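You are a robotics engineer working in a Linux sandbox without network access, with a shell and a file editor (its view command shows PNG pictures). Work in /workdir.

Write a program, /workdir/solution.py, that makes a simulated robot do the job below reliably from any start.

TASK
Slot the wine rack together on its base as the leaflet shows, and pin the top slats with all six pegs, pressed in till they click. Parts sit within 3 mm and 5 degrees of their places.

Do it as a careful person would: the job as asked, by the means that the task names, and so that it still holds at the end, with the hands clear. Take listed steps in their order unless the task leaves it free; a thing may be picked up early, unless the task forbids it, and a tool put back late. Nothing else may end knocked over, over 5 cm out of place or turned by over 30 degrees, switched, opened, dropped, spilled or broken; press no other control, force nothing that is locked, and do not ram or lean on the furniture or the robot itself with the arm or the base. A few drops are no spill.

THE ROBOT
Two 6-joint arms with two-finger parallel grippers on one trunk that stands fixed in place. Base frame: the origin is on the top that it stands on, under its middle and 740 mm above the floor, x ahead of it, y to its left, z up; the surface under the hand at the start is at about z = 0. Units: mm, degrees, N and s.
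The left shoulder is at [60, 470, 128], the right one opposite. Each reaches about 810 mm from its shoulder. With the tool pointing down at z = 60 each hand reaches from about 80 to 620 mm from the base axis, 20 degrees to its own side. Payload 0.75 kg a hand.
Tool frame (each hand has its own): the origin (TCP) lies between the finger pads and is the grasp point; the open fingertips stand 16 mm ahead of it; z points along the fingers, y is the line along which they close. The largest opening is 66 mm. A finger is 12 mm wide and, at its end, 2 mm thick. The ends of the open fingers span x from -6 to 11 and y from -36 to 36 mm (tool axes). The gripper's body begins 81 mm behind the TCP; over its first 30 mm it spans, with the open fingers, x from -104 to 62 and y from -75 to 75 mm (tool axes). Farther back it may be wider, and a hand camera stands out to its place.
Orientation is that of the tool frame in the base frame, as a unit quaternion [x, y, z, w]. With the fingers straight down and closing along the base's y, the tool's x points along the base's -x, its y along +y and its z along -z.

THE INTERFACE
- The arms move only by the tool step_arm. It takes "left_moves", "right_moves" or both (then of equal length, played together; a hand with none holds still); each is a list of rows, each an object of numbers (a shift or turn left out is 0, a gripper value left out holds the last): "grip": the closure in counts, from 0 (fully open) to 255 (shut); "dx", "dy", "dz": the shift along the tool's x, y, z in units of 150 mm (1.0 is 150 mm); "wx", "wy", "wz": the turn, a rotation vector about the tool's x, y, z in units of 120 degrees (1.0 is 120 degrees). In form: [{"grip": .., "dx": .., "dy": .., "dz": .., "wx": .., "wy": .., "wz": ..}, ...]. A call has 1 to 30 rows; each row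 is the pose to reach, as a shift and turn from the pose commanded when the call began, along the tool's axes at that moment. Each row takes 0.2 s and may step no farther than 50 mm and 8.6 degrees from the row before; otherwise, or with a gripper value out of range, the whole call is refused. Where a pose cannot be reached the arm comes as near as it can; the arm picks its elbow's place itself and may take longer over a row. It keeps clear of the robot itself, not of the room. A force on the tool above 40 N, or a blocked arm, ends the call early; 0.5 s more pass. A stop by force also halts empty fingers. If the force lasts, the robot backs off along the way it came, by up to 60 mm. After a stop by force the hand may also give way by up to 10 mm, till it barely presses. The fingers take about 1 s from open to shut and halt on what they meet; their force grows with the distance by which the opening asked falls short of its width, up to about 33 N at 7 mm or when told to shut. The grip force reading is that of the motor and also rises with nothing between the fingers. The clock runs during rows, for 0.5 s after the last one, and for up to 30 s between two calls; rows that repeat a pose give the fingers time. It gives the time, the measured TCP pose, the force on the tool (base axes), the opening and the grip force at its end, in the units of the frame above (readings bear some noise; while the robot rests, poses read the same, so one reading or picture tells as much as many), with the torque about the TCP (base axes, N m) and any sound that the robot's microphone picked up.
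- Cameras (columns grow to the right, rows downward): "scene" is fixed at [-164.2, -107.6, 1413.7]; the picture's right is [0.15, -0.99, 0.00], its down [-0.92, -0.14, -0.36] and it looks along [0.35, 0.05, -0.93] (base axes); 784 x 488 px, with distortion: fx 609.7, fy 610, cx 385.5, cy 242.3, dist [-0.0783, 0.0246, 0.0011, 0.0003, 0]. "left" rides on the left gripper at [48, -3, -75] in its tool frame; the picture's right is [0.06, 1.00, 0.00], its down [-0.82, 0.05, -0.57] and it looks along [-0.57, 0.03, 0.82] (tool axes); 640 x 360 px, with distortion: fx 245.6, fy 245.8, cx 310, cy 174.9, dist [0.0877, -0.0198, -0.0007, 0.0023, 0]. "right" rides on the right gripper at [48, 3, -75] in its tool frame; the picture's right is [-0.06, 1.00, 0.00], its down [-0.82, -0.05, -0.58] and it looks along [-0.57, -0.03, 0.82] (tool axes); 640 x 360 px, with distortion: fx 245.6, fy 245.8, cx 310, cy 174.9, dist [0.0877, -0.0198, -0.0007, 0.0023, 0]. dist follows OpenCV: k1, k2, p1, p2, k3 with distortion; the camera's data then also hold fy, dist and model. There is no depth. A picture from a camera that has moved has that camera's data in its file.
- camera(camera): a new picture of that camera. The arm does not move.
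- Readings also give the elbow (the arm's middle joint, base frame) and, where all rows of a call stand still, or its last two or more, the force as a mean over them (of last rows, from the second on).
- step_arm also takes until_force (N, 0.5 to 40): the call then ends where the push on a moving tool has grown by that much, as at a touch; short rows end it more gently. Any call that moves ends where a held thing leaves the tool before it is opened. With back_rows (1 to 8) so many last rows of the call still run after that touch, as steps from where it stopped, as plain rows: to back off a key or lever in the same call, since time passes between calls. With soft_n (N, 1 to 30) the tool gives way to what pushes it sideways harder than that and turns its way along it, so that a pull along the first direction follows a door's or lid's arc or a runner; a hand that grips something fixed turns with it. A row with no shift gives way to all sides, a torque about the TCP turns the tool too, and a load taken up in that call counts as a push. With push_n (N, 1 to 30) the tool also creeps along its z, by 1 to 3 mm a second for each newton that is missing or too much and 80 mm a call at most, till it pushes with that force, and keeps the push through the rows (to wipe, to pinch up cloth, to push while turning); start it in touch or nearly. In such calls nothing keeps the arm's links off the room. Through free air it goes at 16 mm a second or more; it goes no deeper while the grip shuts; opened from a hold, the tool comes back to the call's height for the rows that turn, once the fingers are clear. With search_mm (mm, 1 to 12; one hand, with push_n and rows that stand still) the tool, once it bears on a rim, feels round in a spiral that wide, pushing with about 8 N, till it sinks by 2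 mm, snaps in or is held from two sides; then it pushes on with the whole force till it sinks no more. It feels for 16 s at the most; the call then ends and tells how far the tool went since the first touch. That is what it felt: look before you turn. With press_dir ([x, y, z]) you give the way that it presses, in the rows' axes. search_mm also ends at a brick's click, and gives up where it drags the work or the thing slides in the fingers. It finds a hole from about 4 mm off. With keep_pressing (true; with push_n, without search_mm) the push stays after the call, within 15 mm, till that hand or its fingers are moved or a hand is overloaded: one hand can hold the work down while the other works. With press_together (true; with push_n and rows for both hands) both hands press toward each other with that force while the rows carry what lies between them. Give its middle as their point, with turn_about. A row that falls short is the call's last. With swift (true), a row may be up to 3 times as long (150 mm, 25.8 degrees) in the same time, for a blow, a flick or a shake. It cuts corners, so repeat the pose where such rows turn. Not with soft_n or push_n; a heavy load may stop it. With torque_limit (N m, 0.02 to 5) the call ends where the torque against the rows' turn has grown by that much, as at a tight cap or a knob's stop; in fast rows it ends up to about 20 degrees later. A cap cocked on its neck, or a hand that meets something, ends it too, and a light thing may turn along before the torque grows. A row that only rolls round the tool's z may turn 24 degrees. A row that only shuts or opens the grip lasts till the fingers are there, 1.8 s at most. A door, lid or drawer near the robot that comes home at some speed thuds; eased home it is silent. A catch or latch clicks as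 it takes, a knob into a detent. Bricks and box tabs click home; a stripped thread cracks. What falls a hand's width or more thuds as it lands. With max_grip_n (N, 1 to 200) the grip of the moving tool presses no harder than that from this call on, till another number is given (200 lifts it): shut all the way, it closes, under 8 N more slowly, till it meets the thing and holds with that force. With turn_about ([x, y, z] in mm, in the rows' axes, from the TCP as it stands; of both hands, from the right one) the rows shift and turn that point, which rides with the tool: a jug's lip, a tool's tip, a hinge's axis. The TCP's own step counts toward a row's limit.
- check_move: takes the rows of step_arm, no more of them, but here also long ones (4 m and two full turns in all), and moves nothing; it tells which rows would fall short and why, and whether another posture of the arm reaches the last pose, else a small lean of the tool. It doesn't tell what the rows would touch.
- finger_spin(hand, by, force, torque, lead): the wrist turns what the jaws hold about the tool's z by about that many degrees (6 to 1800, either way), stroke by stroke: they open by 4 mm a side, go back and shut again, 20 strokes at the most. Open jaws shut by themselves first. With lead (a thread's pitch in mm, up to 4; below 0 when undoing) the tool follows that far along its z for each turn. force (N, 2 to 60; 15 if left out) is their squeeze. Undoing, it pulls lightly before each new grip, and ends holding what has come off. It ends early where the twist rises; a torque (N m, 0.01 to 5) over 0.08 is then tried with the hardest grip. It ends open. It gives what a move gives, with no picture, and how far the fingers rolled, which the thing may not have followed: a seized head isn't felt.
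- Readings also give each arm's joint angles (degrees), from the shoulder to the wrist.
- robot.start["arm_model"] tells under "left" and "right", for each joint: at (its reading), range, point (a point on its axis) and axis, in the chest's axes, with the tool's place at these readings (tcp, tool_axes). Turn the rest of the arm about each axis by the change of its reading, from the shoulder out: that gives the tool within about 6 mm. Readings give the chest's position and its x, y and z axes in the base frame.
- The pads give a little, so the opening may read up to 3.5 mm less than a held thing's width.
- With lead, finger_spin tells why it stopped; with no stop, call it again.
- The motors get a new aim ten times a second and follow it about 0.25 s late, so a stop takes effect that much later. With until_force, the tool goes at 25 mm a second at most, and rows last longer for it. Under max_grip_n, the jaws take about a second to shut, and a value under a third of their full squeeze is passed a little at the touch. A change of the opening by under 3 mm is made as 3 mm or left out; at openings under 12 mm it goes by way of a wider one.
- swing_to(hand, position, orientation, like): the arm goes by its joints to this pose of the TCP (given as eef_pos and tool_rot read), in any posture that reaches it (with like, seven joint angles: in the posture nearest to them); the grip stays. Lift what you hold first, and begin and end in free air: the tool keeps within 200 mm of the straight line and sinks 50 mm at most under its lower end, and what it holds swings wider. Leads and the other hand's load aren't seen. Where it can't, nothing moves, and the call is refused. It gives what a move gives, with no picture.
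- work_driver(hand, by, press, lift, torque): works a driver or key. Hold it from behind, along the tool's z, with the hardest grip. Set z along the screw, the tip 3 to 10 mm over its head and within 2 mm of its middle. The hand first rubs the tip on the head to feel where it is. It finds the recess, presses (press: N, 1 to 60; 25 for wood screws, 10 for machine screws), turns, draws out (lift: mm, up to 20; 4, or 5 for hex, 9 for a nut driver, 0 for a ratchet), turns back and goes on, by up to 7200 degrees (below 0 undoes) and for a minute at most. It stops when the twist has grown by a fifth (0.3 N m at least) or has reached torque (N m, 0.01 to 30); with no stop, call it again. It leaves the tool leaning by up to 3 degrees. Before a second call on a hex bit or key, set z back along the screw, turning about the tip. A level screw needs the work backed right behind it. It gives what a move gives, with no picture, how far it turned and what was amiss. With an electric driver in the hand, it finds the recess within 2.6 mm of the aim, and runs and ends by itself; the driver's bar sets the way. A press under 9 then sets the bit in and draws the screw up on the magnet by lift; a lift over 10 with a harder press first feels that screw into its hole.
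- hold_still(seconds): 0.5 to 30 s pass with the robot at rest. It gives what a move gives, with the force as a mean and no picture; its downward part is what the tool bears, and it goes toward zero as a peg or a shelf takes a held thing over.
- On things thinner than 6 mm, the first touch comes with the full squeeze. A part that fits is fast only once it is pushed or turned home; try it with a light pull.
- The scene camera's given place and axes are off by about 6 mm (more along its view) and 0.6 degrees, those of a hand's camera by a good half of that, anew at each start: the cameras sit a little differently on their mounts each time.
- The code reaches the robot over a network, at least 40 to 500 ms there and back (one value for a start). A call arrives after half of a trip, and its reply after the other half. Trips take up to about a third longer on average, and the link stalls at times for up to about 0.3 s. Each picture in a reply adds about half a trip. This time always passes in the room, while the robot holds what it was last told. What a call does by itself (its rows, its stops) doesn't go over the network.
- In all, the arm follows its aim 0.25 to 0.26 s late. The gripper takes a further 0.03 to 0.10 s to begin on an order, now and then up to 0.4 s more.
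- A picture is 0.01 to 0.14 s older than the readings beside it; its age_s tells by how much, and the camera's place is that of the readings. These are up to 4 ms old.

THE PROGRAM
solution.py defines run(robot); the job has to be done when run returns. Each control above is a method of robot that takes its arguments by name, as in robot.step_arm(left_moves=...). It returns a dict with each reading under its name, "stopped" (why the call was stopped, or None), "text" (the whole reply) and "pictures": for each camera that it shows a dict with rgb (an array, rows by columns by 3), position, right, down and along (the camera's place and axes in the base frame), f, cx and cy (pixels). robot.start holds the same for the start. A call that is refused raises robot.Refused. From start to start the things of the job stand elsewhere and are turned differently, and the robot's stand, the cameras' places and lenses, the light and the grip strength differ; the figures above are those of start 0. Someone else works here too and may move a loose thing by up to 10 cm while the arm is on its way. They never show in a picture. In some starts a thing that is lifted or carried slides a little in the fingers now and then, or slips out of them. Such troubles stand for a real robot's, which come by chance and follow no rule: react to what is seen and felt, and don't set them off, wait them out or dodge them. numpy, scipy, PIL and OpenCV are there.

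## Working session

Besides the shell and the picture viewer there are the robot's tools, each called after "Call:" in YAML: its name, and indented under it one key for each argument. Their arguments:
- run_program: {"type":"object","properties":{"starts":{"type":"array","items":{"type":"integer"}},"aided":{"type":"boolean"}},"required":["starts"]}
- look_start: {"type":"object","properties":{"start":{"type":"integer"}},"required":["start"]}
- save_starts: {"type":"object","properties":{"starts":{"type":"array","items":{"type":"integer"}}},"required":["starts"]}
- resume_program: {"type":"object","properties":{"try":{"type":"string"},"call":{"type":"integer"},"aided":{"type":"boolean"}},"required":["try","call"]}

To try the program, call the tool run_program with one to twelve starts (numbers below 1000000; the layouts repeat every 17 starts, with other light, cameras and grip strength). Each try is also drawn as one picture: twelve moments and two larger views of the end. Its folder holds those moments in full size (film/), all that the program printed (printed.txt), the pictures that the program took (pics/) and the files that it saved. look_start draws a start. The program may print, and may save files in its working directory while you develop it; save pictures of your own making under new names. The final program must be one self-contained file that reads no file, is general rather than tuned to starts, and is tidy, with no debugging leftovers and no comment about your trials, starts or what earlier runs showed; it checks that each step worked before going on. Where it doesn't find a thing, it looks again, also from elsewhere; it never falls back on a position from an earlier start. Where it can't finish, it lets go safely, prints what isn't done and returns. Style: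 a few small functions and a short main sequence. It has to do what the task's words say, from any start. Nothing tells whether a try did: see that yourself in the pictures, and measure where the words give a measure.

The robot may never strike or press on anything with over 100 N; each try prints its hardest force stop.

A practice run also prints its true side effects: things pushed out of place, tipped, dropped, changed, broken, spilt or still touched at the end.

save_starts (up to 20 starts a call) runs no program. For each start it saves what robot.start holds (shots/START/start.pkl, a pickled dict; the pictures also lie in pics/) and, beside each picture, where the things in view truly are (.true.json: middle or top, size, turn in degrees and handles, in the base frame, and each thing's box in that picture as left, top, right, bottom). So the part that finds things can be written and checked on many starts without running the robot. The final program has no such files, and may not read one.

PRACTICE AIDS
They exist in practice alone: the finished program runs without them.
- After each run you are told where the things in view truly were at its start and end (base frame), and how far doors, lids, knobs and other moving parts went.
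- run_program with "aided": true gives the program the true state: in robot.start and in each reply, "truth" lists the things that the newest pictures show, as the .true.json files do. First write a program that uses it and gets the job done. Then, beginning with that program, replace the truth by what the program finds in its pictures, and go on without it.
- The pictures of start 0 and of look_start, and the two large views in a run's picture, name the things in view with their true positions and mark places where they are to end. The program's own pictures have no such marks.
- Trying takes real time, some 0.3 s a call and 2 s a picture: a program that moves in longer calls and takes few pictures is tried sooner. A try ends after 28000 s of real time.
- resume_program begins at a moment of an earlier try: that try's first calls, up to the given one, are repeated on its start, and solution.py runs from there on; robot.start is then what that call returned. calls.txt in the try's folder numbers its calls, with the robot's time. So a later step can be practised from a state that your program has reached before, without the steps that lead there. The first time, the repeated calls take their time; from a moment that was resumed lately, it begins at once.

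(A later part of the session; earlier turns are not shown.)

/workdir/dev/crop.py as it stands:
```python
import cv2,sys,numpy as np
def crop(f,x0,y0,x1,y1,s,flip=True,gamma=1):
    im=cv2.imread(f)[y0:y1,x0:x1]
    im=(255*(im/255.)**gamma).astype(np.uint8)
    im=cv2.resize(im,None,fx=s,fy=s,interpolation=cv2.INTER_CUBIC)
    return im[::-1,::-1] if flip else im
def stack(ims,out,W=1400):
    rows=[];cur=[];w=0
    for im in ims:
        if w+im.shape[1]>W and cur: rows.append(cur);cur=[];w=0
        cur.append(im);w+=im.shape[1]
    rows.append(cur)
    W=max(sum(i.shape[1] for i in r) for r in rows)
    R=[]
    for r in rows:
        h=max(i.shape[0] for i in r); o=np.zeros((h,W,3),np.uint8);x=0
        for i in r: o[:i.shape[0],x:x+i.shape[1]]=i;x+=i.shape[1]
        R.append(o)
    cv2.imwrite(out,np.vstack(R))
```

Call:
run_program:
  starts: [18,21,23,24,26,27,28,29,30,31,32,33]
  aided: true

```text
start 18: the program ran to its end; ended at 49 s after 33 calls; force stops 0; side effects: none; picture: runs/007_start18/film.png
truly, at the start (base frame, mm): wine rack base middle [370.0, 142.0, 18.0], turned -88.0 degrees; scalloped rail middle [236.0, 435.0, 28.0], turned -90.0 degrees; scalloped rail middle [275.0, 420.0, 28.0], turned -90.0 degrees; notched side board middle [149.0, -32.0, 38.0], turned -84.0 degrees; notched side board middle [237.0, -75.0, 38.0], turned -79.0 degrees; scalloped rail middle [432.0, 405.0, 28.0], turned 101.0 degrees; scalloped rail middle [346.0, 416.0, 28.0], turned -76.0 degrees; drilled side board middle [331.0, -76.0, 38.0], turned -98.0 degrees; drilled side board middle [398.0, -96.0, 38.0], turned -104.0 degrees; top slat middle [177.0, 273.0, 6.0], turned -84.0 degrees; top slat middle [512.0, 491.0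, 6.0], turned 87.0 degrees; top slat middle [336.0, -287.0, 6.0], turned 167.0 degrees; oak peg middle [245.0, 222.0, 6.0], turned -153.0 degrees; oak peg middle [628.0, 50.0, 6.0], turned -124.0 degrees; oak peg middle [507.0, 27.0, 6.0], turned 80.0 degrees; oak peg middle [610.0, 6.0, 6.0], turned -56.0 degrees
truly, at the end (base frame, mm): wine rack base middle [370.0, 142.0, 18.0], turned -88.0 degrees; scalloped rail middle [236.0, 435.0, 28.0], turned -90.0 degrees; scalloped rail middle [275.0, 420.0, 28.0], turned -90.0 degrees; notched side board middle [149.0, -32.0, 38.0], turned -84.0 degrees; notched side board middle [237.0, -75.0, 38.0], turned -79.0 degrees; scalloped rail middle [432.0, 405.0, 28.0], turned 101.0 degrees; scalloped rail middle [346.0, 416.0, 28.0], turned -76.0 degrees; drilled side board middle [331.0, -76.0, 38.0], turned -98.0 degrees; drilled side board middle [398.0, -96.0, 38.0], turned -104.0 degrees; top slat middle [177.0, 273.0, 6.0], turned -84.0 degrees; top slat middle [512.0, 491.0, 6.0], turned 87.0 degrees; top slat middle [336.0, -287.0, 6.0], turned 167.0 degrees; oak peg middle [245.0, 222.0, 6.0], turned -153.0 degrees; oak peg middle [532.0, 189.0, 6.0], turned -57.0 degrees; oak peg middle [243.0, 55.0, 6.0], turned -132.0 degrees; wine rack leaflet middle [659.0, 400.0, 133.0], turned -90.0 degrees

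start 21: the program ran to its end; ended at 40 s after 33 calls; force stops 0; side effects: none; picture: runs/007_start21/film.png
truly, at the start (base frame, mm): wine rack base middle [357.0, 5.0, 18.0], turned -94.0 degrees; scalloped rail middle [188.0, 327.0, 28.0], turned -92.0 degrees; scalloped rail middle [514.0, 320.0, 28.0], turned 92.0 degrees; notched side board middle [107.0, -198.0, 38.0], turned -75.0 degrees; notched side board middle [237.0, -240.0, 38.0], turned -117.0 degrees; scalloped rail middle [283.0, 277.0, 28.0], turned -76.0 degrees; scalloped rail middle [380.0, 274.0, 28.0], turned -93.0 degrees; drilled side board middle [357.0, -229.0, 38.0], turned -83.0 degrees; drilled side board middle [403.0, -244.0, 38.0], turned -88.0 degrees; top slat middle [207.0, 44.0, 6.0], turned -89.0 degrees; top slat middle [432.0, 281.0, 6.0], turned -91.0 degrees; top slat middle [293.0, -410.0, 6.0], turned -164.0 degrees; oak peg middle [554.0, -274.0, 6.0], turned 83.0 degrees; oak peg middle [617.0, -398.0, 6.0], turned -47.0 degrees; oak peg middle [578.0, -126.0, 6.0], turned -121.0 degrees; oak peg middle [578.0, -16.0, 6.0], turned -19.0 degrees
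truly, at the end (base frame, mm): wine rack base middle [357.0, 5.0, 18.0], turned -94.0 degrees; scalloped rail middle [188.0, 327.0, 28.0], turned -92.0 degrees; scalloped rail middle [514.0, 320.0, 28.0], turned 92.0 degrees; notched side board middle [107.0, -198.0, 38.0], turned -75.0 degrees; notched side board middle [237.0, -240.0, 38.0], turned -117.0 degrees; scalloped rail middle [283.0, 277.0, 28.0], turned -76.0 degrees; scalloped rail middle [380.0, 274.0, 28.0], turned -93.0 degrees; drilled side board middle [357.0, -229.0, 38.0], turned -83.0 degrees; drilled side board middle [403.0, -244.0, 38.0], turned -88.0 degrees; top slat middle [207.0, 44.0, 6.0], turned -89.0 degrees; top slat middle [432.0, 281.0, 6.0], turned -91.0 degrees; top slat middle [293.0, -410.0, 6.0], turned -164.0 degrees; oak peg middle [554.0, -274.0, 6.0], turned 83.0 degrees; oak peg middle [617.0, -398.0, 6.0], turned -47.0 degrees; oak peg middle [578.0, -126.0, 6.0], turned -121.0 degrees; oak peg middle [578.0, -16.0, 6.0], turned -19.0 degrees

start 23: the program ran to its end; ended at 37 s after 33 calls; force stops 0; side effects: none; picture: runs/007_start23/film.png
truly, at the start (base frame, mm): wine rack base middle [345.0, 6.0, 18.0], turned -174.0 degrees; scalloped rail middle [335.0, 265.0, 28.0], turned 84.0 degrees; scalloped rail middle [257.0, 297.0, 28.0], turned 85.0 degrees; notched side board middle [246.0, -251.0, 38.0], turned -81.0 degrees; notched side board middle [290.0, -260.0, 38.0], turned -90.0 degrees; scalloped rail middle [495.0, 157.0, 28.0], turned 90.0 degrees; scalloped rail middle [384.0, 254.0, 28.0], turned -88.0 degrees; drilled side board middle [343.0, -272.0, 38.0], turned -85.0 degrees; drilled side board middle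 [417.0, -250.0, 38.0], turned -95.0 degrees; top slat middle [145.0, -20.0, 6.0], turned 77.0 degrees; top slat middle [440.0, 280.0, 6.0], turned -90.0 degrees; top slat middle [364.0, -398.0, 6.0], turned -2.0 degrees; oak peg middle [297.0, -127.0, 6.0], turned -166.0 degrees; oak peg middle [656.0, -195.0, 6.0], turned 31.0 degrees; oak peg middle [62.0, -160.0, 6.0], turned -102.0 degrees; oak peg middle [434.0, -465.0, 6.0], turned -78.0 degrees
truly, at the end (base frame, mm): wine rack base middle [345.0, 6.0, 18.0], turned -174.0 degrees; scalloped rail middle [335.0, 265.0, 28.0], turned 84.0 degrees; scalloped rail middle [257.0, 297.0, 28.0], turned 85.0 degrees; notched side board middle [246.0, -251.0, 38.0], turned -81.0 degrees; notched side board middle [290.0, -260.0, 38.0], turned -90.0 degrees; scalloped rail middle [495.0, 157.0, 28.0], turned 90.0 degrees; scalloped rail middle [384.0, 254.0, 28.0], turned -88.0 degrees; drilled side board middle [343.0, -272.0, 38.0], turned -85.0 degrees; drilled side board middle [417.0, -250.0, 38.0], turned -95.0 degrees; top slat middle [145.0, -20.0, 6.0], turned 77.0 degrees; top slat middle [440.0, 280.0, 6.0], turned -90.0 degrees; top slat middle [364.0, -398.0, 6.0], turned -2.0 degrees; oak peg middle [297.0, -127.0, 6.0], turned -166.0 degrees; oak peg middle [656.0, -195.0, 6.0], turned 31.0 degrees; oak peg middle [62.0, -160.0, 6.0], turned -102.0 degrees; oak peg middle [434.0, -465.0, 6.0], turned -78.0 degrees

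start 24: the program ran to its end; ended at 51 s after 33 calls; force stops 0; side effects: none; picture: runs/007_start24/film.png
truly, at the start (base frame, mm): wine rack base middle [371.0, 27.0, 18.0], turned -89.0 degrees; scalloped rail middle [217.0, 382.0, 28.0], turned -95.0 degrees; scalloped rail middle [290.0, 286.0, 28.0], turned -83.0 degrees; notched side board middle [226.0, -192.0, 38.0], turned -85.0 degrees; notched side board middle [294.0, -198.0, 38.0], turned -91.0 degrees; scalloped rail middle [360.0, 348.0, 28.0], turned 93.0 degrees; scalloped rail middle [166.0, 119.0, 28.0], turned 91.0 degrees; drilled side board middle [360.0, -225.0, 38.0], turned -88.0 degrees; drilled side board middle [404.0, -211.0, 38.0], turned -86.0 degrees; top slat middle [220.0, 82.0, 6.0], turned -90.0 degrees; top slat middle [442.0, 328.0, 6.0], turned -93.0 degrees; top slat middle [376.0, -365.0, 6.0], turned -1.0 degrees; oak peg middle [176.0, -216.0, 6.0], turned 68.0 degrees; oak peg middle [122.0, -68.0, 6.0], turned -52.0 degrees; oak peg middle [464.0, -425.0, 6.0], turned 17.0 degrees; oak peg middle [242.0, -463.0, 6.0], turned 147.0 degrees
truly, at the end (base frame, mm): wine rack base middle [371.0, 27.0, 18.0], turned -89.0 degrees; scalloped rail middle [217.0, 382.0, 28.0], turned -95.0 degrees; scalloped rail middle [290.0, 286.0, 28.0], turned -83.0 degrees; notched side board middle [226.0, -192.0, 38.0], turned -85.0 degrees; notched side board middle [294.0, -198.0, 38.0], turned -91.0 degrees; scalloped rail middle [360.0, 348.0, 28.0], turned 93.0 degrees; scalloped rail middle [166.0, 119.0, 28.0], turned 91.0 degrees; drilled side board middle [360.0, -225.0, 38.0], turned -88.0 degrees; drilled side board middle [404.0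, -211.0, 38.0], turned -86.0 degrees; top slat middle [220.0, 82.0, 6.0], turned -90.0 degrees; top slat middle [442.0, 328.0, 6.0], turned -93.0 degrees; top slat middle [376.0, -365.0, 6.0], turned -1.0 degrees; oak peg middle [176.0, -216.0, 6.0], turned 68.0 degrees; oak peg middle [122.0, -68.0, 6.0], turned -52.0 degrees; oak peg middle [464.0, -425.0, 6.0], turned 17.0 degrees; oak peg middle [242.0, -463.0, 6.0], turned 147.0 degrees

start 26: the program ran to its end; ended at 41 s after 33 calls; force stops 0; side effects: none; picture: runs/007_start26/film.png
truly, at the start (base frame, mm): wine rack base middle [360.0, 69.0, 18.0], turned -91.0 degrees; scalloped rail middle [149.0, 186.0, 28.0], turned -84.0 degrees; scalloped rail middle [267.0, 368.0, 28.0], turned -94.0 degrees; notched side board middle [130.0, -60.0, 38.0], turned -107.0 degrees; notched side board middle [221.0, -156.0, 38.0], turned -90.0 degrees; scalloped rail middle [349.0, 327.0, 28.0], turned -90.0 degrees; scalloped rail middle [516.0, 259.0, 28.0], turned -85.0 degrees; drilled side board middle [340.0, -147.0, 38.0], turned -99.0 degrees; drilled side board middle [409.0, -148.0, 38.0], turned -86.0 degrees; top slat middle [223.0, 84.0, 6.0], turned -93.0 degrees; top slat middle [420.0, 414.0, 6.0], turned -81.0 degrees; top slat middle [267.0, -313.0, 6.0], turned -174.0 degrees; oak peg middle [327.0, -398.0, 6.0], turned -11.0 degrees; oak peg middle [565.0, -99.0, 7.0], turned 167.0 degrees; oak peg middle [717.0, -79.0, 6.0], turned -105.0 degrees; oak peg middle [541.0, -144.0, 6.0], turned -123.0 degrees
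truly, at the end (base frame, mm): wine rack base middle [360.0, 69.0, 18.0], turned -91.0 degrees; scalloped rail middle [149.0, 186.0, 28.0], turned -84.0 degrees; scalloped rail middle [267.0, 368.0, 28.0], turned -94.0 degrees; notched side board middle [130.0, -60.0, 38.0], turned -107.0 degrees; notched side board middle [221.0, -156.0, 38.0], turned -90.0 degrees; scalloped rail middle [349.0, 327.0, 28.0], turned -90.0 degrees; scalloped rail middle [516.0, 259.0, 28.0], turned -85.0 degrees; drilled side board middle [340.0, -147.0, 38.0], turned -99.0 degrees; drilled side board middle [409.0, -148.0, 38.0], turned -86.0 degrees; top slat middle [223.0, 84.0, 6.0], turned -93.0 degrees; top slat middle [420.0, 414.0, 6.0], turned -81.0 degrees; top slat middle [267.0, -313.0, 6.0], turned -174.0 degrees; oak peg middle [327.0, -398.0, 6.0], turned -11.0 degrees; oak peg middle [565.0, -99.0, 7.0], turned 167.0 degrees; oak peg middle [717.0, -79.0, 6.0], turned -105.0 degrees; oak peg middle [541.0, -144.0, 6.0], turned -123.0 degrees

start 27: the program ran to its end; ended at 36 s after 33 calls; force stops 0; side effects: none; picture: runs/007_start27/film.png
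truly, at the start (base frame, mm): wine rack base middle [360.0, -10.0, 18.0], turned -90.0 degrees; scalloped rail middle [134.0, 267.0, 28.0], turned 72.0 degrees; scalloped rail middle [276.0, 273.0, 28.0], turned -85.0 degrees; notched side board middle [229.0, -290.0, 38.0], turned -73.0 degrees; notched side board middle [291.0, -290.0, 38.0], turned -95.0 degrees; scalloped rail middle [344.0, 264.0, 28.0], turned -87.0 degrees; scalloped rail middle [402.0, 298.0, 28.0], turned -85.0 degrees; drilled side board middle [338.0, -249.0, 38.0], turned -91.0 degrees; drilled side board middle [383.0, -230.0, 38.0], turned -84.0 degrees; top slat middle [192.0, -57.0, 6.0], turned -93.0 degrees; top slat middle [458.0, 304.0, 6.0], turned -90.0 degrees; top slat middle [471.0, -502.0, 6.0], turned 118.0 degrees; oak peg middle [516.0, -132.0, 6.0], turned -77.0 degrees; oak peg middle [527.0, 89.0, 6.0], turned -40.0 degrees; oak peg middle [519.0, 18.0, 6.0], turned -119.0 degrees; oak peg middle [457.0, 137.0, 6.0], turned 7.0 degrees
truly, at the end (base frame, mm): wine rack base middle [360.0, -10.0, 18.0], turned -90.0 degrees; scalloped rail middle [134.0, 267.0, 28.0], turned 72.0 degrees; scalloped rail middle [276.0, 273.0, 28.0], turned -85.0 degrees; notched side board middle [229.0, -290.0, 38.0], turned -73.0 degrees; notched side board middle [291.0, -290.0, 38.0], turned -95.0 degrees; scalloped rail middle [344.0, 264.0, 28.0], turned -87.0 degrees; scalloped rail middle [402.0, 298.0, 28.0], turned -85.0 degrees; drilled side board middle [338.0, -249.0, 38.0], turned -91.0 degrees; drilled side board middle [383.0, -230.0, 38.0], turned -84.0 degrees; top slat middle [192.0, -57.0, 6.0], turned -93.0 degrees; top slat middle [458.0, 304.0, 6.0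], turned -90.0 degrees; top slat middle [471.0, -502.0, 6.0], turned 118.0 degrees; oak peg middle [516.0, -132.0, 6.0], turned -77.0 degrees; oak peg middle [527.0, 89.0, 6.0], turned -40.0 degrees; oak peg middle [519.0, 18.0, 6.0], turned -119.0 degrees; oak peg middle [457.0, 137.0, 6.0], turned 7.0 degrees

start 28: the program ran to its end; ended at 36 s after 33 calls; force stops 0; side effects: none; picture: runs/007_start28/film.png
truly, at the start (base frame, mm): wine rack base middle [320.0, 66.0, 18.0], turned -100.0 degrees; scalloped rail middle [245.0, 341.0, 28.0], turned -97.0 degrees; scalloped rail middle [332.0, 375.0, 28.0], turned -89.0 degrees; notched side board middle [258.0, -170.0, 38.0], turned -90.0 degrees; notched side board middle [298.0, -162.0, 38.0], turned -91.0 degrees; scalloped rail middle [189.0, 248.0, 28.0], turned 89.0 degrees; scalloped rail middle [397.0, 409.0, 28.0], turned -87.0 degrees; drilled side board middle [348.0, -170.0, 38.0], turned -95.0 degrees; drilled side board middle [412.0, -184.0, 38.0], turned -82.0 degrees; top slat middle [114.0, 155.0, 6.0], turned -91.0 degrees; top slat middle [486.0, 484.0, 6.0], turned 102.0 degrees; top slat middle [405.0, -373.0, 6.0], turned -4.0 degrees; oak peg middle [552.0, -21.0, 6.0], turned -36.0 degrees; oak peg middle [607.0, -165.0, 6.0], turned -17.0 degrees; oak peg middle [466.0, 98.0, 6.0], turned 155.0 degrees; oak peg middle [546.0, -256.0, 6.0], turned 80.0 degrees
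truly, at the end (base frame, mm): wine rack base middle [320.0, 66.0, 18.0], turned -100.0 degrees; scalloped rail middle [245.0, 341.0, 28.0], turned -97.0 degrees; scalloped rail middle [332.0, 375.0, 28.0], turned -89.0 degrees; notched side board middle [258.0, -170.0, 38.0], turned -90.0 degrees; notched side board middle [298.0, -162.0, 38.0], turned -91.0 degrees; scalloped rail middle [189.0, 248.0, 28.0], turned 89.0 degrees; scalloped rail middle [397.0, 409.0, 28.0], turned -87.0 degrees; drilled side board middle [348.0, -170.0, 38.0], turned -95.0 degrees; drilled side board middle [412.0, -184.0, 38.0], turned -82.0 degrees; top slat middle [114.0, 155.0, 6.0], turned -91.0 degrees; top slat middle [486.0, 484.0, 6.0], turned 102.0 degrees; top slat middle [405.0, -373.0, 6.0], turned -4.0 degrees; oak peg middle [552.0, -21.0, 6.0], turned -36.0 degrees; oak peg middle [607.0, -165.0, 6.0], turned -17.0 degrees; oak peg middle [142.0, -197.0, 6.0], turned -57.0 degrees; oak peg middle [140.0, -125.0, 6.0], turned 163.0 degrees

start 29: the program ran to its end; ended at 52 s after 33 calls; force stops 0; side effects: none; picture: runs/007_start29/film.png
truly, at the start (base frame, mm): wine rack base middle [358.0, 103.0, 18.0], turned -95.0 degrees; scalloped rail middle [237.0, 358.0, 28.0], turned -122.0 degrees; scalloped rail middle [122.0, 51.0, 28.0], turned -105.0 degrees; notched side board middle [241.0, -194.0, 38.0], turned -102.0 degrees; notched side board middle [303.0, -147.0, 38.0], turned -95.0 degrees; scalloped rail middle [335.0, 386.0, 28.0], turned -91.0 degrees; scalloped rail middle [388.0, 400.0, 28.0], turned -87.0 degrees; drilled side board middle [353.0, -157.0, 38.0], turned -96.0 degrees; drilled side board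 middle [400.0, -160.0, 38.0], turned -90.0 degrees; top slat middle [204.0, 66.0, 6.0], turned -93.0 degrees; top slat middle [459.0, 408.0, 6.0], turned -97.0 degrees; top slat middle [423.0, -317.0, 6.0], turned 11.0 degrees; oak peg middle [532.0, 77.0, 6.0], turned -58.0 degrees; oak peg middle [501.0, -43.0, 6.0], turned 17.0 degrees; oak peg middle [457.0, -49.0, 6.0], turned 39.0 degrees; oak peg middle [594.0, 135.0, 6.0], turned 98.0 degrees
truly, at the end (base frame, mm): wine rack base middle [358.0, 103.0, 18.0], turned -95.0 degrees; scalloped rail middle [237.0, 358.0, 28.0], turned -122.0 degrees; scalloped rail middle [122.0, 51.0, 28.0], turned -105.0 degrees; notched side board middle [241.0, -194.0, 38.0], turned -102.0 degrees; notched side board middle [303.0, -147.0, 38.0], turned -95.0 degrees; scalloped rail middle [335.0, 386.0, 28.0], turned -91.0 degrees; scalloped rail middle [388.0, 400.0, 28.0], turned -87.0 degrees; drilled side board middle [353.0, -157.0, 38.0], turned -96.0 degrees; drilled side board middle [400.0, -160.0, 38.0], turned -90.0 degrees; top slat middle [204.0, 66.0, 6.0], turned -93.0 degrees; top slat middle [459.0, 408.0, 6.0], turned -97.0 degrees; top slat middle [423.0, -317.0, 6.0], turned 11.0 degrees; oak peg middle [532.0, 77.0, 6.0], turned -58.0 degrees; oak peg middle [501.0, -43.0, 6.0], turned 17.0 degrees; oak peg middle [457.0, -49.0, 6.0], turned 39.0 degrees; oak peg middle [594.0, 135.0, 6.0], turned 98.0 degrees

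start 30: the program ran to its end; ended at 46 s after 33 calls; force stops 0; side effects: none; picture: runs/007_start30/film.png
truly, at the start (base frame, mm): wine rack base middle [362.0, 63.0, 18.0], turned -93.0 degrees; scalloped rail middle [264.0, 401.0, 28.0], turned -86.0 degrees; scalloped rail middle [145.0, 283.0, 28.0], turned -107.0 degrees; notched side board middle [246.0, -162.0, 38.0], turned -94.0 degrees; notched side board middle [171.0, -93.0, 38.0], turned -89.0 degrees; scalloped rail middle [330.0, 325.0, 28.0], turned -100.0 degrees; scalloped rail middle [400.0, 480.0, 28.0], turned 89.0 degrees; drilled side board middle [351.0, -155.0, 38.0], turned -84.0 degrees; drilled side board middle [400.0, -160.0, 38.0], turned -90.0 degrees; top slat middle [226.0, 81.0, 6.0], turned -92.0 degrees; top slat middle [486.0, 328.0, 6.0], turned 106.0 degrees; top slat middle [424.0, -360.0, 6.0], turned -11.0 degrees; oak peg middle [523.0, 155.0, 6.0], turned -55.0 degrees; oak peg middle [621.0, -95.0, 6.0], turned -99.0 degrees; oak peg middle [533.0, 65.0, 6.0], turned 155.0 degrees; oak peg middle [564.0, -176.0, 6.0], turned -29.0 degrees
truly, at the end (base frame, mm): wine rack base middle [362.0, 63.0, 18.0], turned -93.0 degrees; scalloped rail middle [264.0, 401.0, 28.0], turned -86.0 degrees; scalloped rail middle [145.0, 283.0, 28.0], turned -107.0 degrees; notched side board middle [246.0, -162.0, 38.0], turned -94.0 degrees; notched side board middle [171.0, -93.0, 38.0], turned -89.0 degrees; scalloped rail middle [330.0, 325.0, 28.0], turned -100.0 degrees; scalloped rail middle [400.0, 480.0, 28.0], turned 89.0 degrees; drilled side board middle [351.0, -155.0, 38.0], turned -84.0 degrees; drilled side board middle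 [400.0, -160.0, 38.0], turned -90.0 degrees; top slat middle [226.0, 81.0, 6.0], turned -92.0 degrees; top slat middle [486.0, 328.0, 6.0], turned 106.0 degrees; top slat middle [424.0, -360.0, 6.0], turned -11.0 degrees; oak peg middle [523.0, 155.0, 6.0], turned -55.0 degrees; oak peg middle [533.0, 65.0, 6.0], turned 155.0 degrees; oak peg middle [564.0, -176.0, 6.0], turned -29.0 degrees; oak peg middle [164.0, -210.0, 6.0], turned -53.0 degrees

start 31: the program ran to its end; ended at 39 s after 33 calls; force stops 0; side effects: none; picture: runs/007_start31/film.png
truly, at the start (base frame, mm): wine rack base middle [365.0, 150.0, 18.0], turned -86.0 degrees; scalloped rail middle [181.0, 482.0, 28.0], turned -92.0 degrees; scalloped rail middle [262.0, 429.0, 28.0], turned -103.0 degrees; notched side board middle [120.0, -23.0, 38.0], turned -100.0 degrees; notched side board middle [279.0, -81.0, 38.0], turned -98.0 degrees; scalloped rail middle [330.0, 438.0, 28.0], turned -92.0 degrees; scalloped rail middle [376.0, 454.0, 28.0], turned -88.0 degrees; drilled side board middle [325.0, -130.0, 38.0], turned -91.0 degrees; drilled side board middle [422.0, -129.0, 38.0], turned -89.0 degrees; top slat middle [125.0, 208.0, 6.0], turned 106.0 degrees; top slat middle [433.0, 527.0, 6.0], turned -92.0 degrees; top slat middle [471.0, -382.0, 6.0], turned -31.0 degrees; oak peg middle [221.0, -99.0, 6.0], turned -167.0 degrees; oak peg middle [134.0, -212.0, 6.0], turned -126.0 degrees; oak peg middle [534.0, 61.0, 6.0], turned -60.0 degrees; oak peg middle [232.0, 99.0, 6.0], turned -1.0 degrees
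truly, at the end (base frame, mm): wine rack base middle [365.0, 150.0, 18.0], turned -86.0 degrees; scalloped rail middle [181.0, 482.0, 28.0], turned -92.0 degrees; scalloped rail middle [262.0, 429.0, 28.0], turned -103.0 degrees; notched side board middle [120.0, -23.0, 38.0], turned -100.0 degrees; notched side board middle [279.0, -81.0, 38.0], turned -98.0 degrees; scalloped rail middle [330.0, 438.0, 28.0], turned -92.0 degrees; scalloped rail middle [376.0, 454.0, 28.0], turned -88.0 degrees; drilled side board middle [325.0, -130.0, 38.0], turned -91.0 degrees; drilled side board middle [422.0, -129.0, 38.0], turned -89.0 degrees; top slat middle [125.0, 208.0, 6.0], turned 106.0 degrees; top slat middle [433.0, 527.0, 6.0], turned -92.0 degrees; top slat middle [471.0, -382.0, 6.0], turned -31.0 degrees; oak peg middle [221.0, -99.0, 6.0], turned -167.0 degrees; oak peg middle [134.0, -212.0, 6.0], turned -126.0 degrees; oak peg middle [534.0, 61.0, 6.0], turned -60.0 degrees; oak peg middle [232.0, 99.0, 6.0], turned -1.0 degrees

start 32: the program ran to its end; ended at 41 s after 33 calls; force stops 0; side effects: none; picture: runs/007_start32/film.png
truly, at the start (base frame, mm): wine rack base middle [436.0, -13.0, 18.0], turned 101.0 degrees; scalloped rail middle [240.0, 201.0, 28.0], turned -87.0 degrees; scalloped rail middle [310.0, 308.0, 28.0], turned 95.0 degrees; notched side board middle [245.0, -255.0, 38.0], turned -89.0 degrees; notched side board middle [304.0, -258.0, 38.0], turned -91.0 degrees; scalloped rail middle [147.0, 207.0, 28.0], turned 73.0 degrees; scalloped rail middle [378.0, 290.0, 28.0], turned -90.0 degrees; drilled side board middle [339.0, -249.0, 38.0], turned -89.0 degrees; drilled side board middle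 [388.0, -250.0, 38.0], turned -87.0 degrees; top slat middle [78.0, -176.0, 6.0], turned 99.0 degrees; top slat middle [478.0, 301.0, 6.0], turned 85.0 degrees; top slat middle [244.0, -501.0, 6.0], turned 72.0 degrees; oak peg middle [594.0, -97.0, 6.0], turned 5.0 degrees; oak peg middle [259.0, -44.0, 6.0], turned -16.0 degrees; oak peg middle [385.0, -418.0, 6.0], turned -21.0 degrees; oak peg middle [568.0, -385.0, 6.0], turned -124.0 degrees
truly, at the end (base frame, mm): wine rack base middle [436.0, -13.0, 18.0], turned 101.0 degrees; scalloped rail middle [240.0, 201.0, 28.0], turned -87.0 degrees; scalloped rail middle [310.0, 308.0, 28.0], turned 95.0 degrees; notched side board middle [245.0, -255.0, 38.0], turned -89.0 degrees; notched side board middle [304.0, -258.0, 38.0], turned -91.0 degrees; scalloped rail middle [147.0, 207.0, 28.0], turned 73.0 degrees; scalloped rail middle [378.0, 290.0, 28.0], turned -90.0 degrees; drilled side board middle [339.0, -249.0, 38.0], turned -89.0 degrees; drilled side board middle [388.0, -250.0, 38.0], turned -87.0 degrees; top slat middle [78.0, -176.0, 6.0], turned 99.0 degrees; top slat middle [478.0, 301.0, 6.0], turned 85.0 degrees; top slat middle [244.0, -501.0, 6.0], turned 72.0 degrees; oak peg middle [594.0, -97.0, 6.0], turned 5.0 degrees; oak peg middle [259.0, -44.0, 6.0], turned -16.0 degrees; oak peg middle [385.0, -418.0, 6.0], turned -21.0 degrees; oak peg middle [568.0, -385.0, 6.0], turned -124.0 degrees

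start 33: the program ran to its end; ended at 52 s after 33 calls; force stops 0; side effects: none; picture: runs/007_start33/film.png
truly, at the start (base frame, mm): wine rack base middle [339.0, -3.0, 18.0], turned -90.0 degrees; scalloped rail middle [205.0, 282.0, 28.0], turned -88.0 degrees; scalloped rail middle [264.0, 261.0, 28.0], turned -89.0 degrees; notched side board middle [244.0, -229.0, 38.0], turned -100.0 degrees; notched side board middle [307.0, -302.0, 38.0], turned -91.0 degrees; scalloped rail middle [113.0, 153.0, 28.0], turned 81.0 degrees; scalloped rail middle [306.0, 264.0, 28.0], turned 89.0 degrees; drilled side board middle [346.0, -270.0, 38.0], turned -89.0 degrees; drilled side board middle [405.0, -298.0, 38.0], turned -76.0 degrees; top slat middle [155.0, -117.0, 6.0], turned 76.0 degrees; top slat middle [412.0, 348.0, 6.0], turned -121.0 degrees; top slat middle [362.0, -466.0, 6.0], turned 2.0 degrees; oak peg middle [574.0, 53.0, 6.0], turned -47.0 degrees; oak peg middle [563.0, -314.0, 6.0], turned 91.0 degrees; oak peg middle [466.0, 22.0, 6.0], turned 51.0 degrees; oak peg middle [554.0, -81.0, 6.0], turned 50.0 degrees
truly, at the end (base frame, mm): wine rack base middle [339.0, -3.0, 18.0], turned -90.0 degrees; scalloped rail middle [205.0, 282.0, 28.0], turned -88.0 degrees; scalloped rail middle [264.0, 261.0, 28.0], turned -89.0 degrees; notched side board middle [244.0, -229.0, 38.0], turned -100.0 degrees; notched side board middle [307.0, -302.0, 38.0], turned -91.0 degrees; scalloped rail middle [113.0, 153.0, 28.0], turned 81.0 degrees; scalloped rail middle [306.0, 264.0, 28.0], turned 89.0 degrees; drilled side board middle [346.0, -270.0, 38.0], turned -89.0 degrees; drilled side board middle [405.0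, -298.0, 38.0], turned -76.0 degrees; top slat middle [155.0, -117.0, 6.0], turned 76.0 degrees; top slat middle [412.0, 348.0, 6.0], turned -121.0 degrees; top slat middle [362.0, -466.0, 6.0], turned 2.0 degrees; oak peg middle [563.0, -314.0, 6.0], turned 91.0 degrees; oak peg middle [466.0, 22.0, 6.0], turned 51.0 degrees; oak peg middle [554.0, -81.0, 6.0], turned 50.0 degrees; oak peg middle [397.0, -161.0, 6.0], turned -23.0 degrees
```

```bash
cd /workdir
cat > dev/data.py <<'E'
import pickle,glob,os
RUNS={int(d.split('start')[1])%17:d for d in sorted(glob.glob('/workdir/runs/00[67]_start*')) if os.path.exists(d+'/log.pkl')}
def load(k): return pickle.load(open(RUNS[k]+'/log.pkl','rb'))
def truth(log):
    T={}
    for l in log:
        for t in l['truth'] or []: T[(t['name'],tuple(t['centre']))]=t
    return list(T.values())
E
cd dev; python3 - <<'E'
from data import *
for k in sorted(RUNS):
    T=truth(load(k))
    print(k,[(t['name'][-7:],t['centre'],t['size'],t['yaw'],t['tilt']) for t in T if t['name'] not in('wine rack base','scalloped rail','notched side board','drilled side board','top slat','oak peg')],' '.join('(%d,%d|%d)'%(*t['centre'][:2],t['yaw']) for t in T if 'peg'==t['name'][-3:]))
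E
```

```text
0 [] (512,-119|-18) (580,-183|-70) (612,-237|11) (605,-115|-37) (479,-12|161)
1 [] (245,222|-153) (628,50|-124) (507,27|80) (610,6|-56) (532,189|-57) (243,55|-132)
2 [(' holder', [485.0, -150.0, 11.0], [124.0, 68.0, 22.0], -90.0, 0), ('leaflet', [659.0, 350.0, 133.0], [420.0, 193.0, 265.0], -90.0, 0)] (480,-307|78) (557,-211|95) (491,-32|160) (513,122|25) (648,-4|-133) (476,-239|5)
3 [] (554,-390|-27) (601,-392|-2) (581,4|50) (525,-84|-90)
4 [] (554,-274|83) (617,-398|-47) (578,-126|-121) (578,-16|-19)
5 [('leaflet', [642.0, 348.0, 133.0], [420.0, 193.0, 265.0], -93.0, 0)] (586,-105|-101) (569,-37|-46) (613,44|172) (563,87|-51) (601,11|3)
6 [] (297,-127|-166) (656,-195|31) (62,-160|-102) (434,-465|-78)
7 [] (176,-216|68) (122,-68|-52) (464,-425|17) (242,-463|147)
8 [] (205,-39|-152) (536,40|154) (525,-292|-64) (350,-362|-81)
9 [] (327,-398|-11) (565,-99|167) (717,-79|-105) (541,-144|-123)
10 [] (516,-132|-77) (527,89|-40) (519,18|-119) (457,137|7) (599,-83|-89)
11 [] (552,-21|-36) (607,-165|-17) (466,98|155) (546,-256|80) (142,-197|-57) (140,-125|163)
12 [('leaflet', [635.0, 395.0, 133.0], [420.0, 193.0, 265.0], -90.0, 0)] (532,77|-58) (501,-43|17) (457,-49|39) (594,135|98) (491,153|178)
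13 [] (523,155|-55) (621,-95|-99) (533,65|155) (564,-176|-29) (164,-210|-53)
14 [] (221,-99|-167) (134,-212|-126) (534,61|-60) (232,99|-1)
15 [] (594,-97|5) (259,-44|-16) (385,-418|-21) (568,-385|-124)
16 [] (574,53|-47) (563,-314|91) (466,22|51) (554,-81|50) (598,-17|-125) (397,-161|-23)
```

```bash
cd /workdir/dev; python3 - <<'E'
from crop import *
import glob
f=sorted(glob.glob('/workdir/runs/004_start0/pics/*left.png'))
g=sorted(glob.glob('/workdir/runs/004_start0/pics/*right.png'))
stack([crop(f[8],60,110,120,150,10,False),crop(g[8],40,100,100,170,8,False),crop(g[7],430,20,510,60,8,False),crop(g[5],30,75,85,135,8,False),crop(g[9],260,200,340,270,6,False),crop('/workdir/runs/007_start29/pics/000_scene.png',0,100,340,480,2,False)],'/workdir/v/m.png',1700)
E
```

```text
(no output)
```

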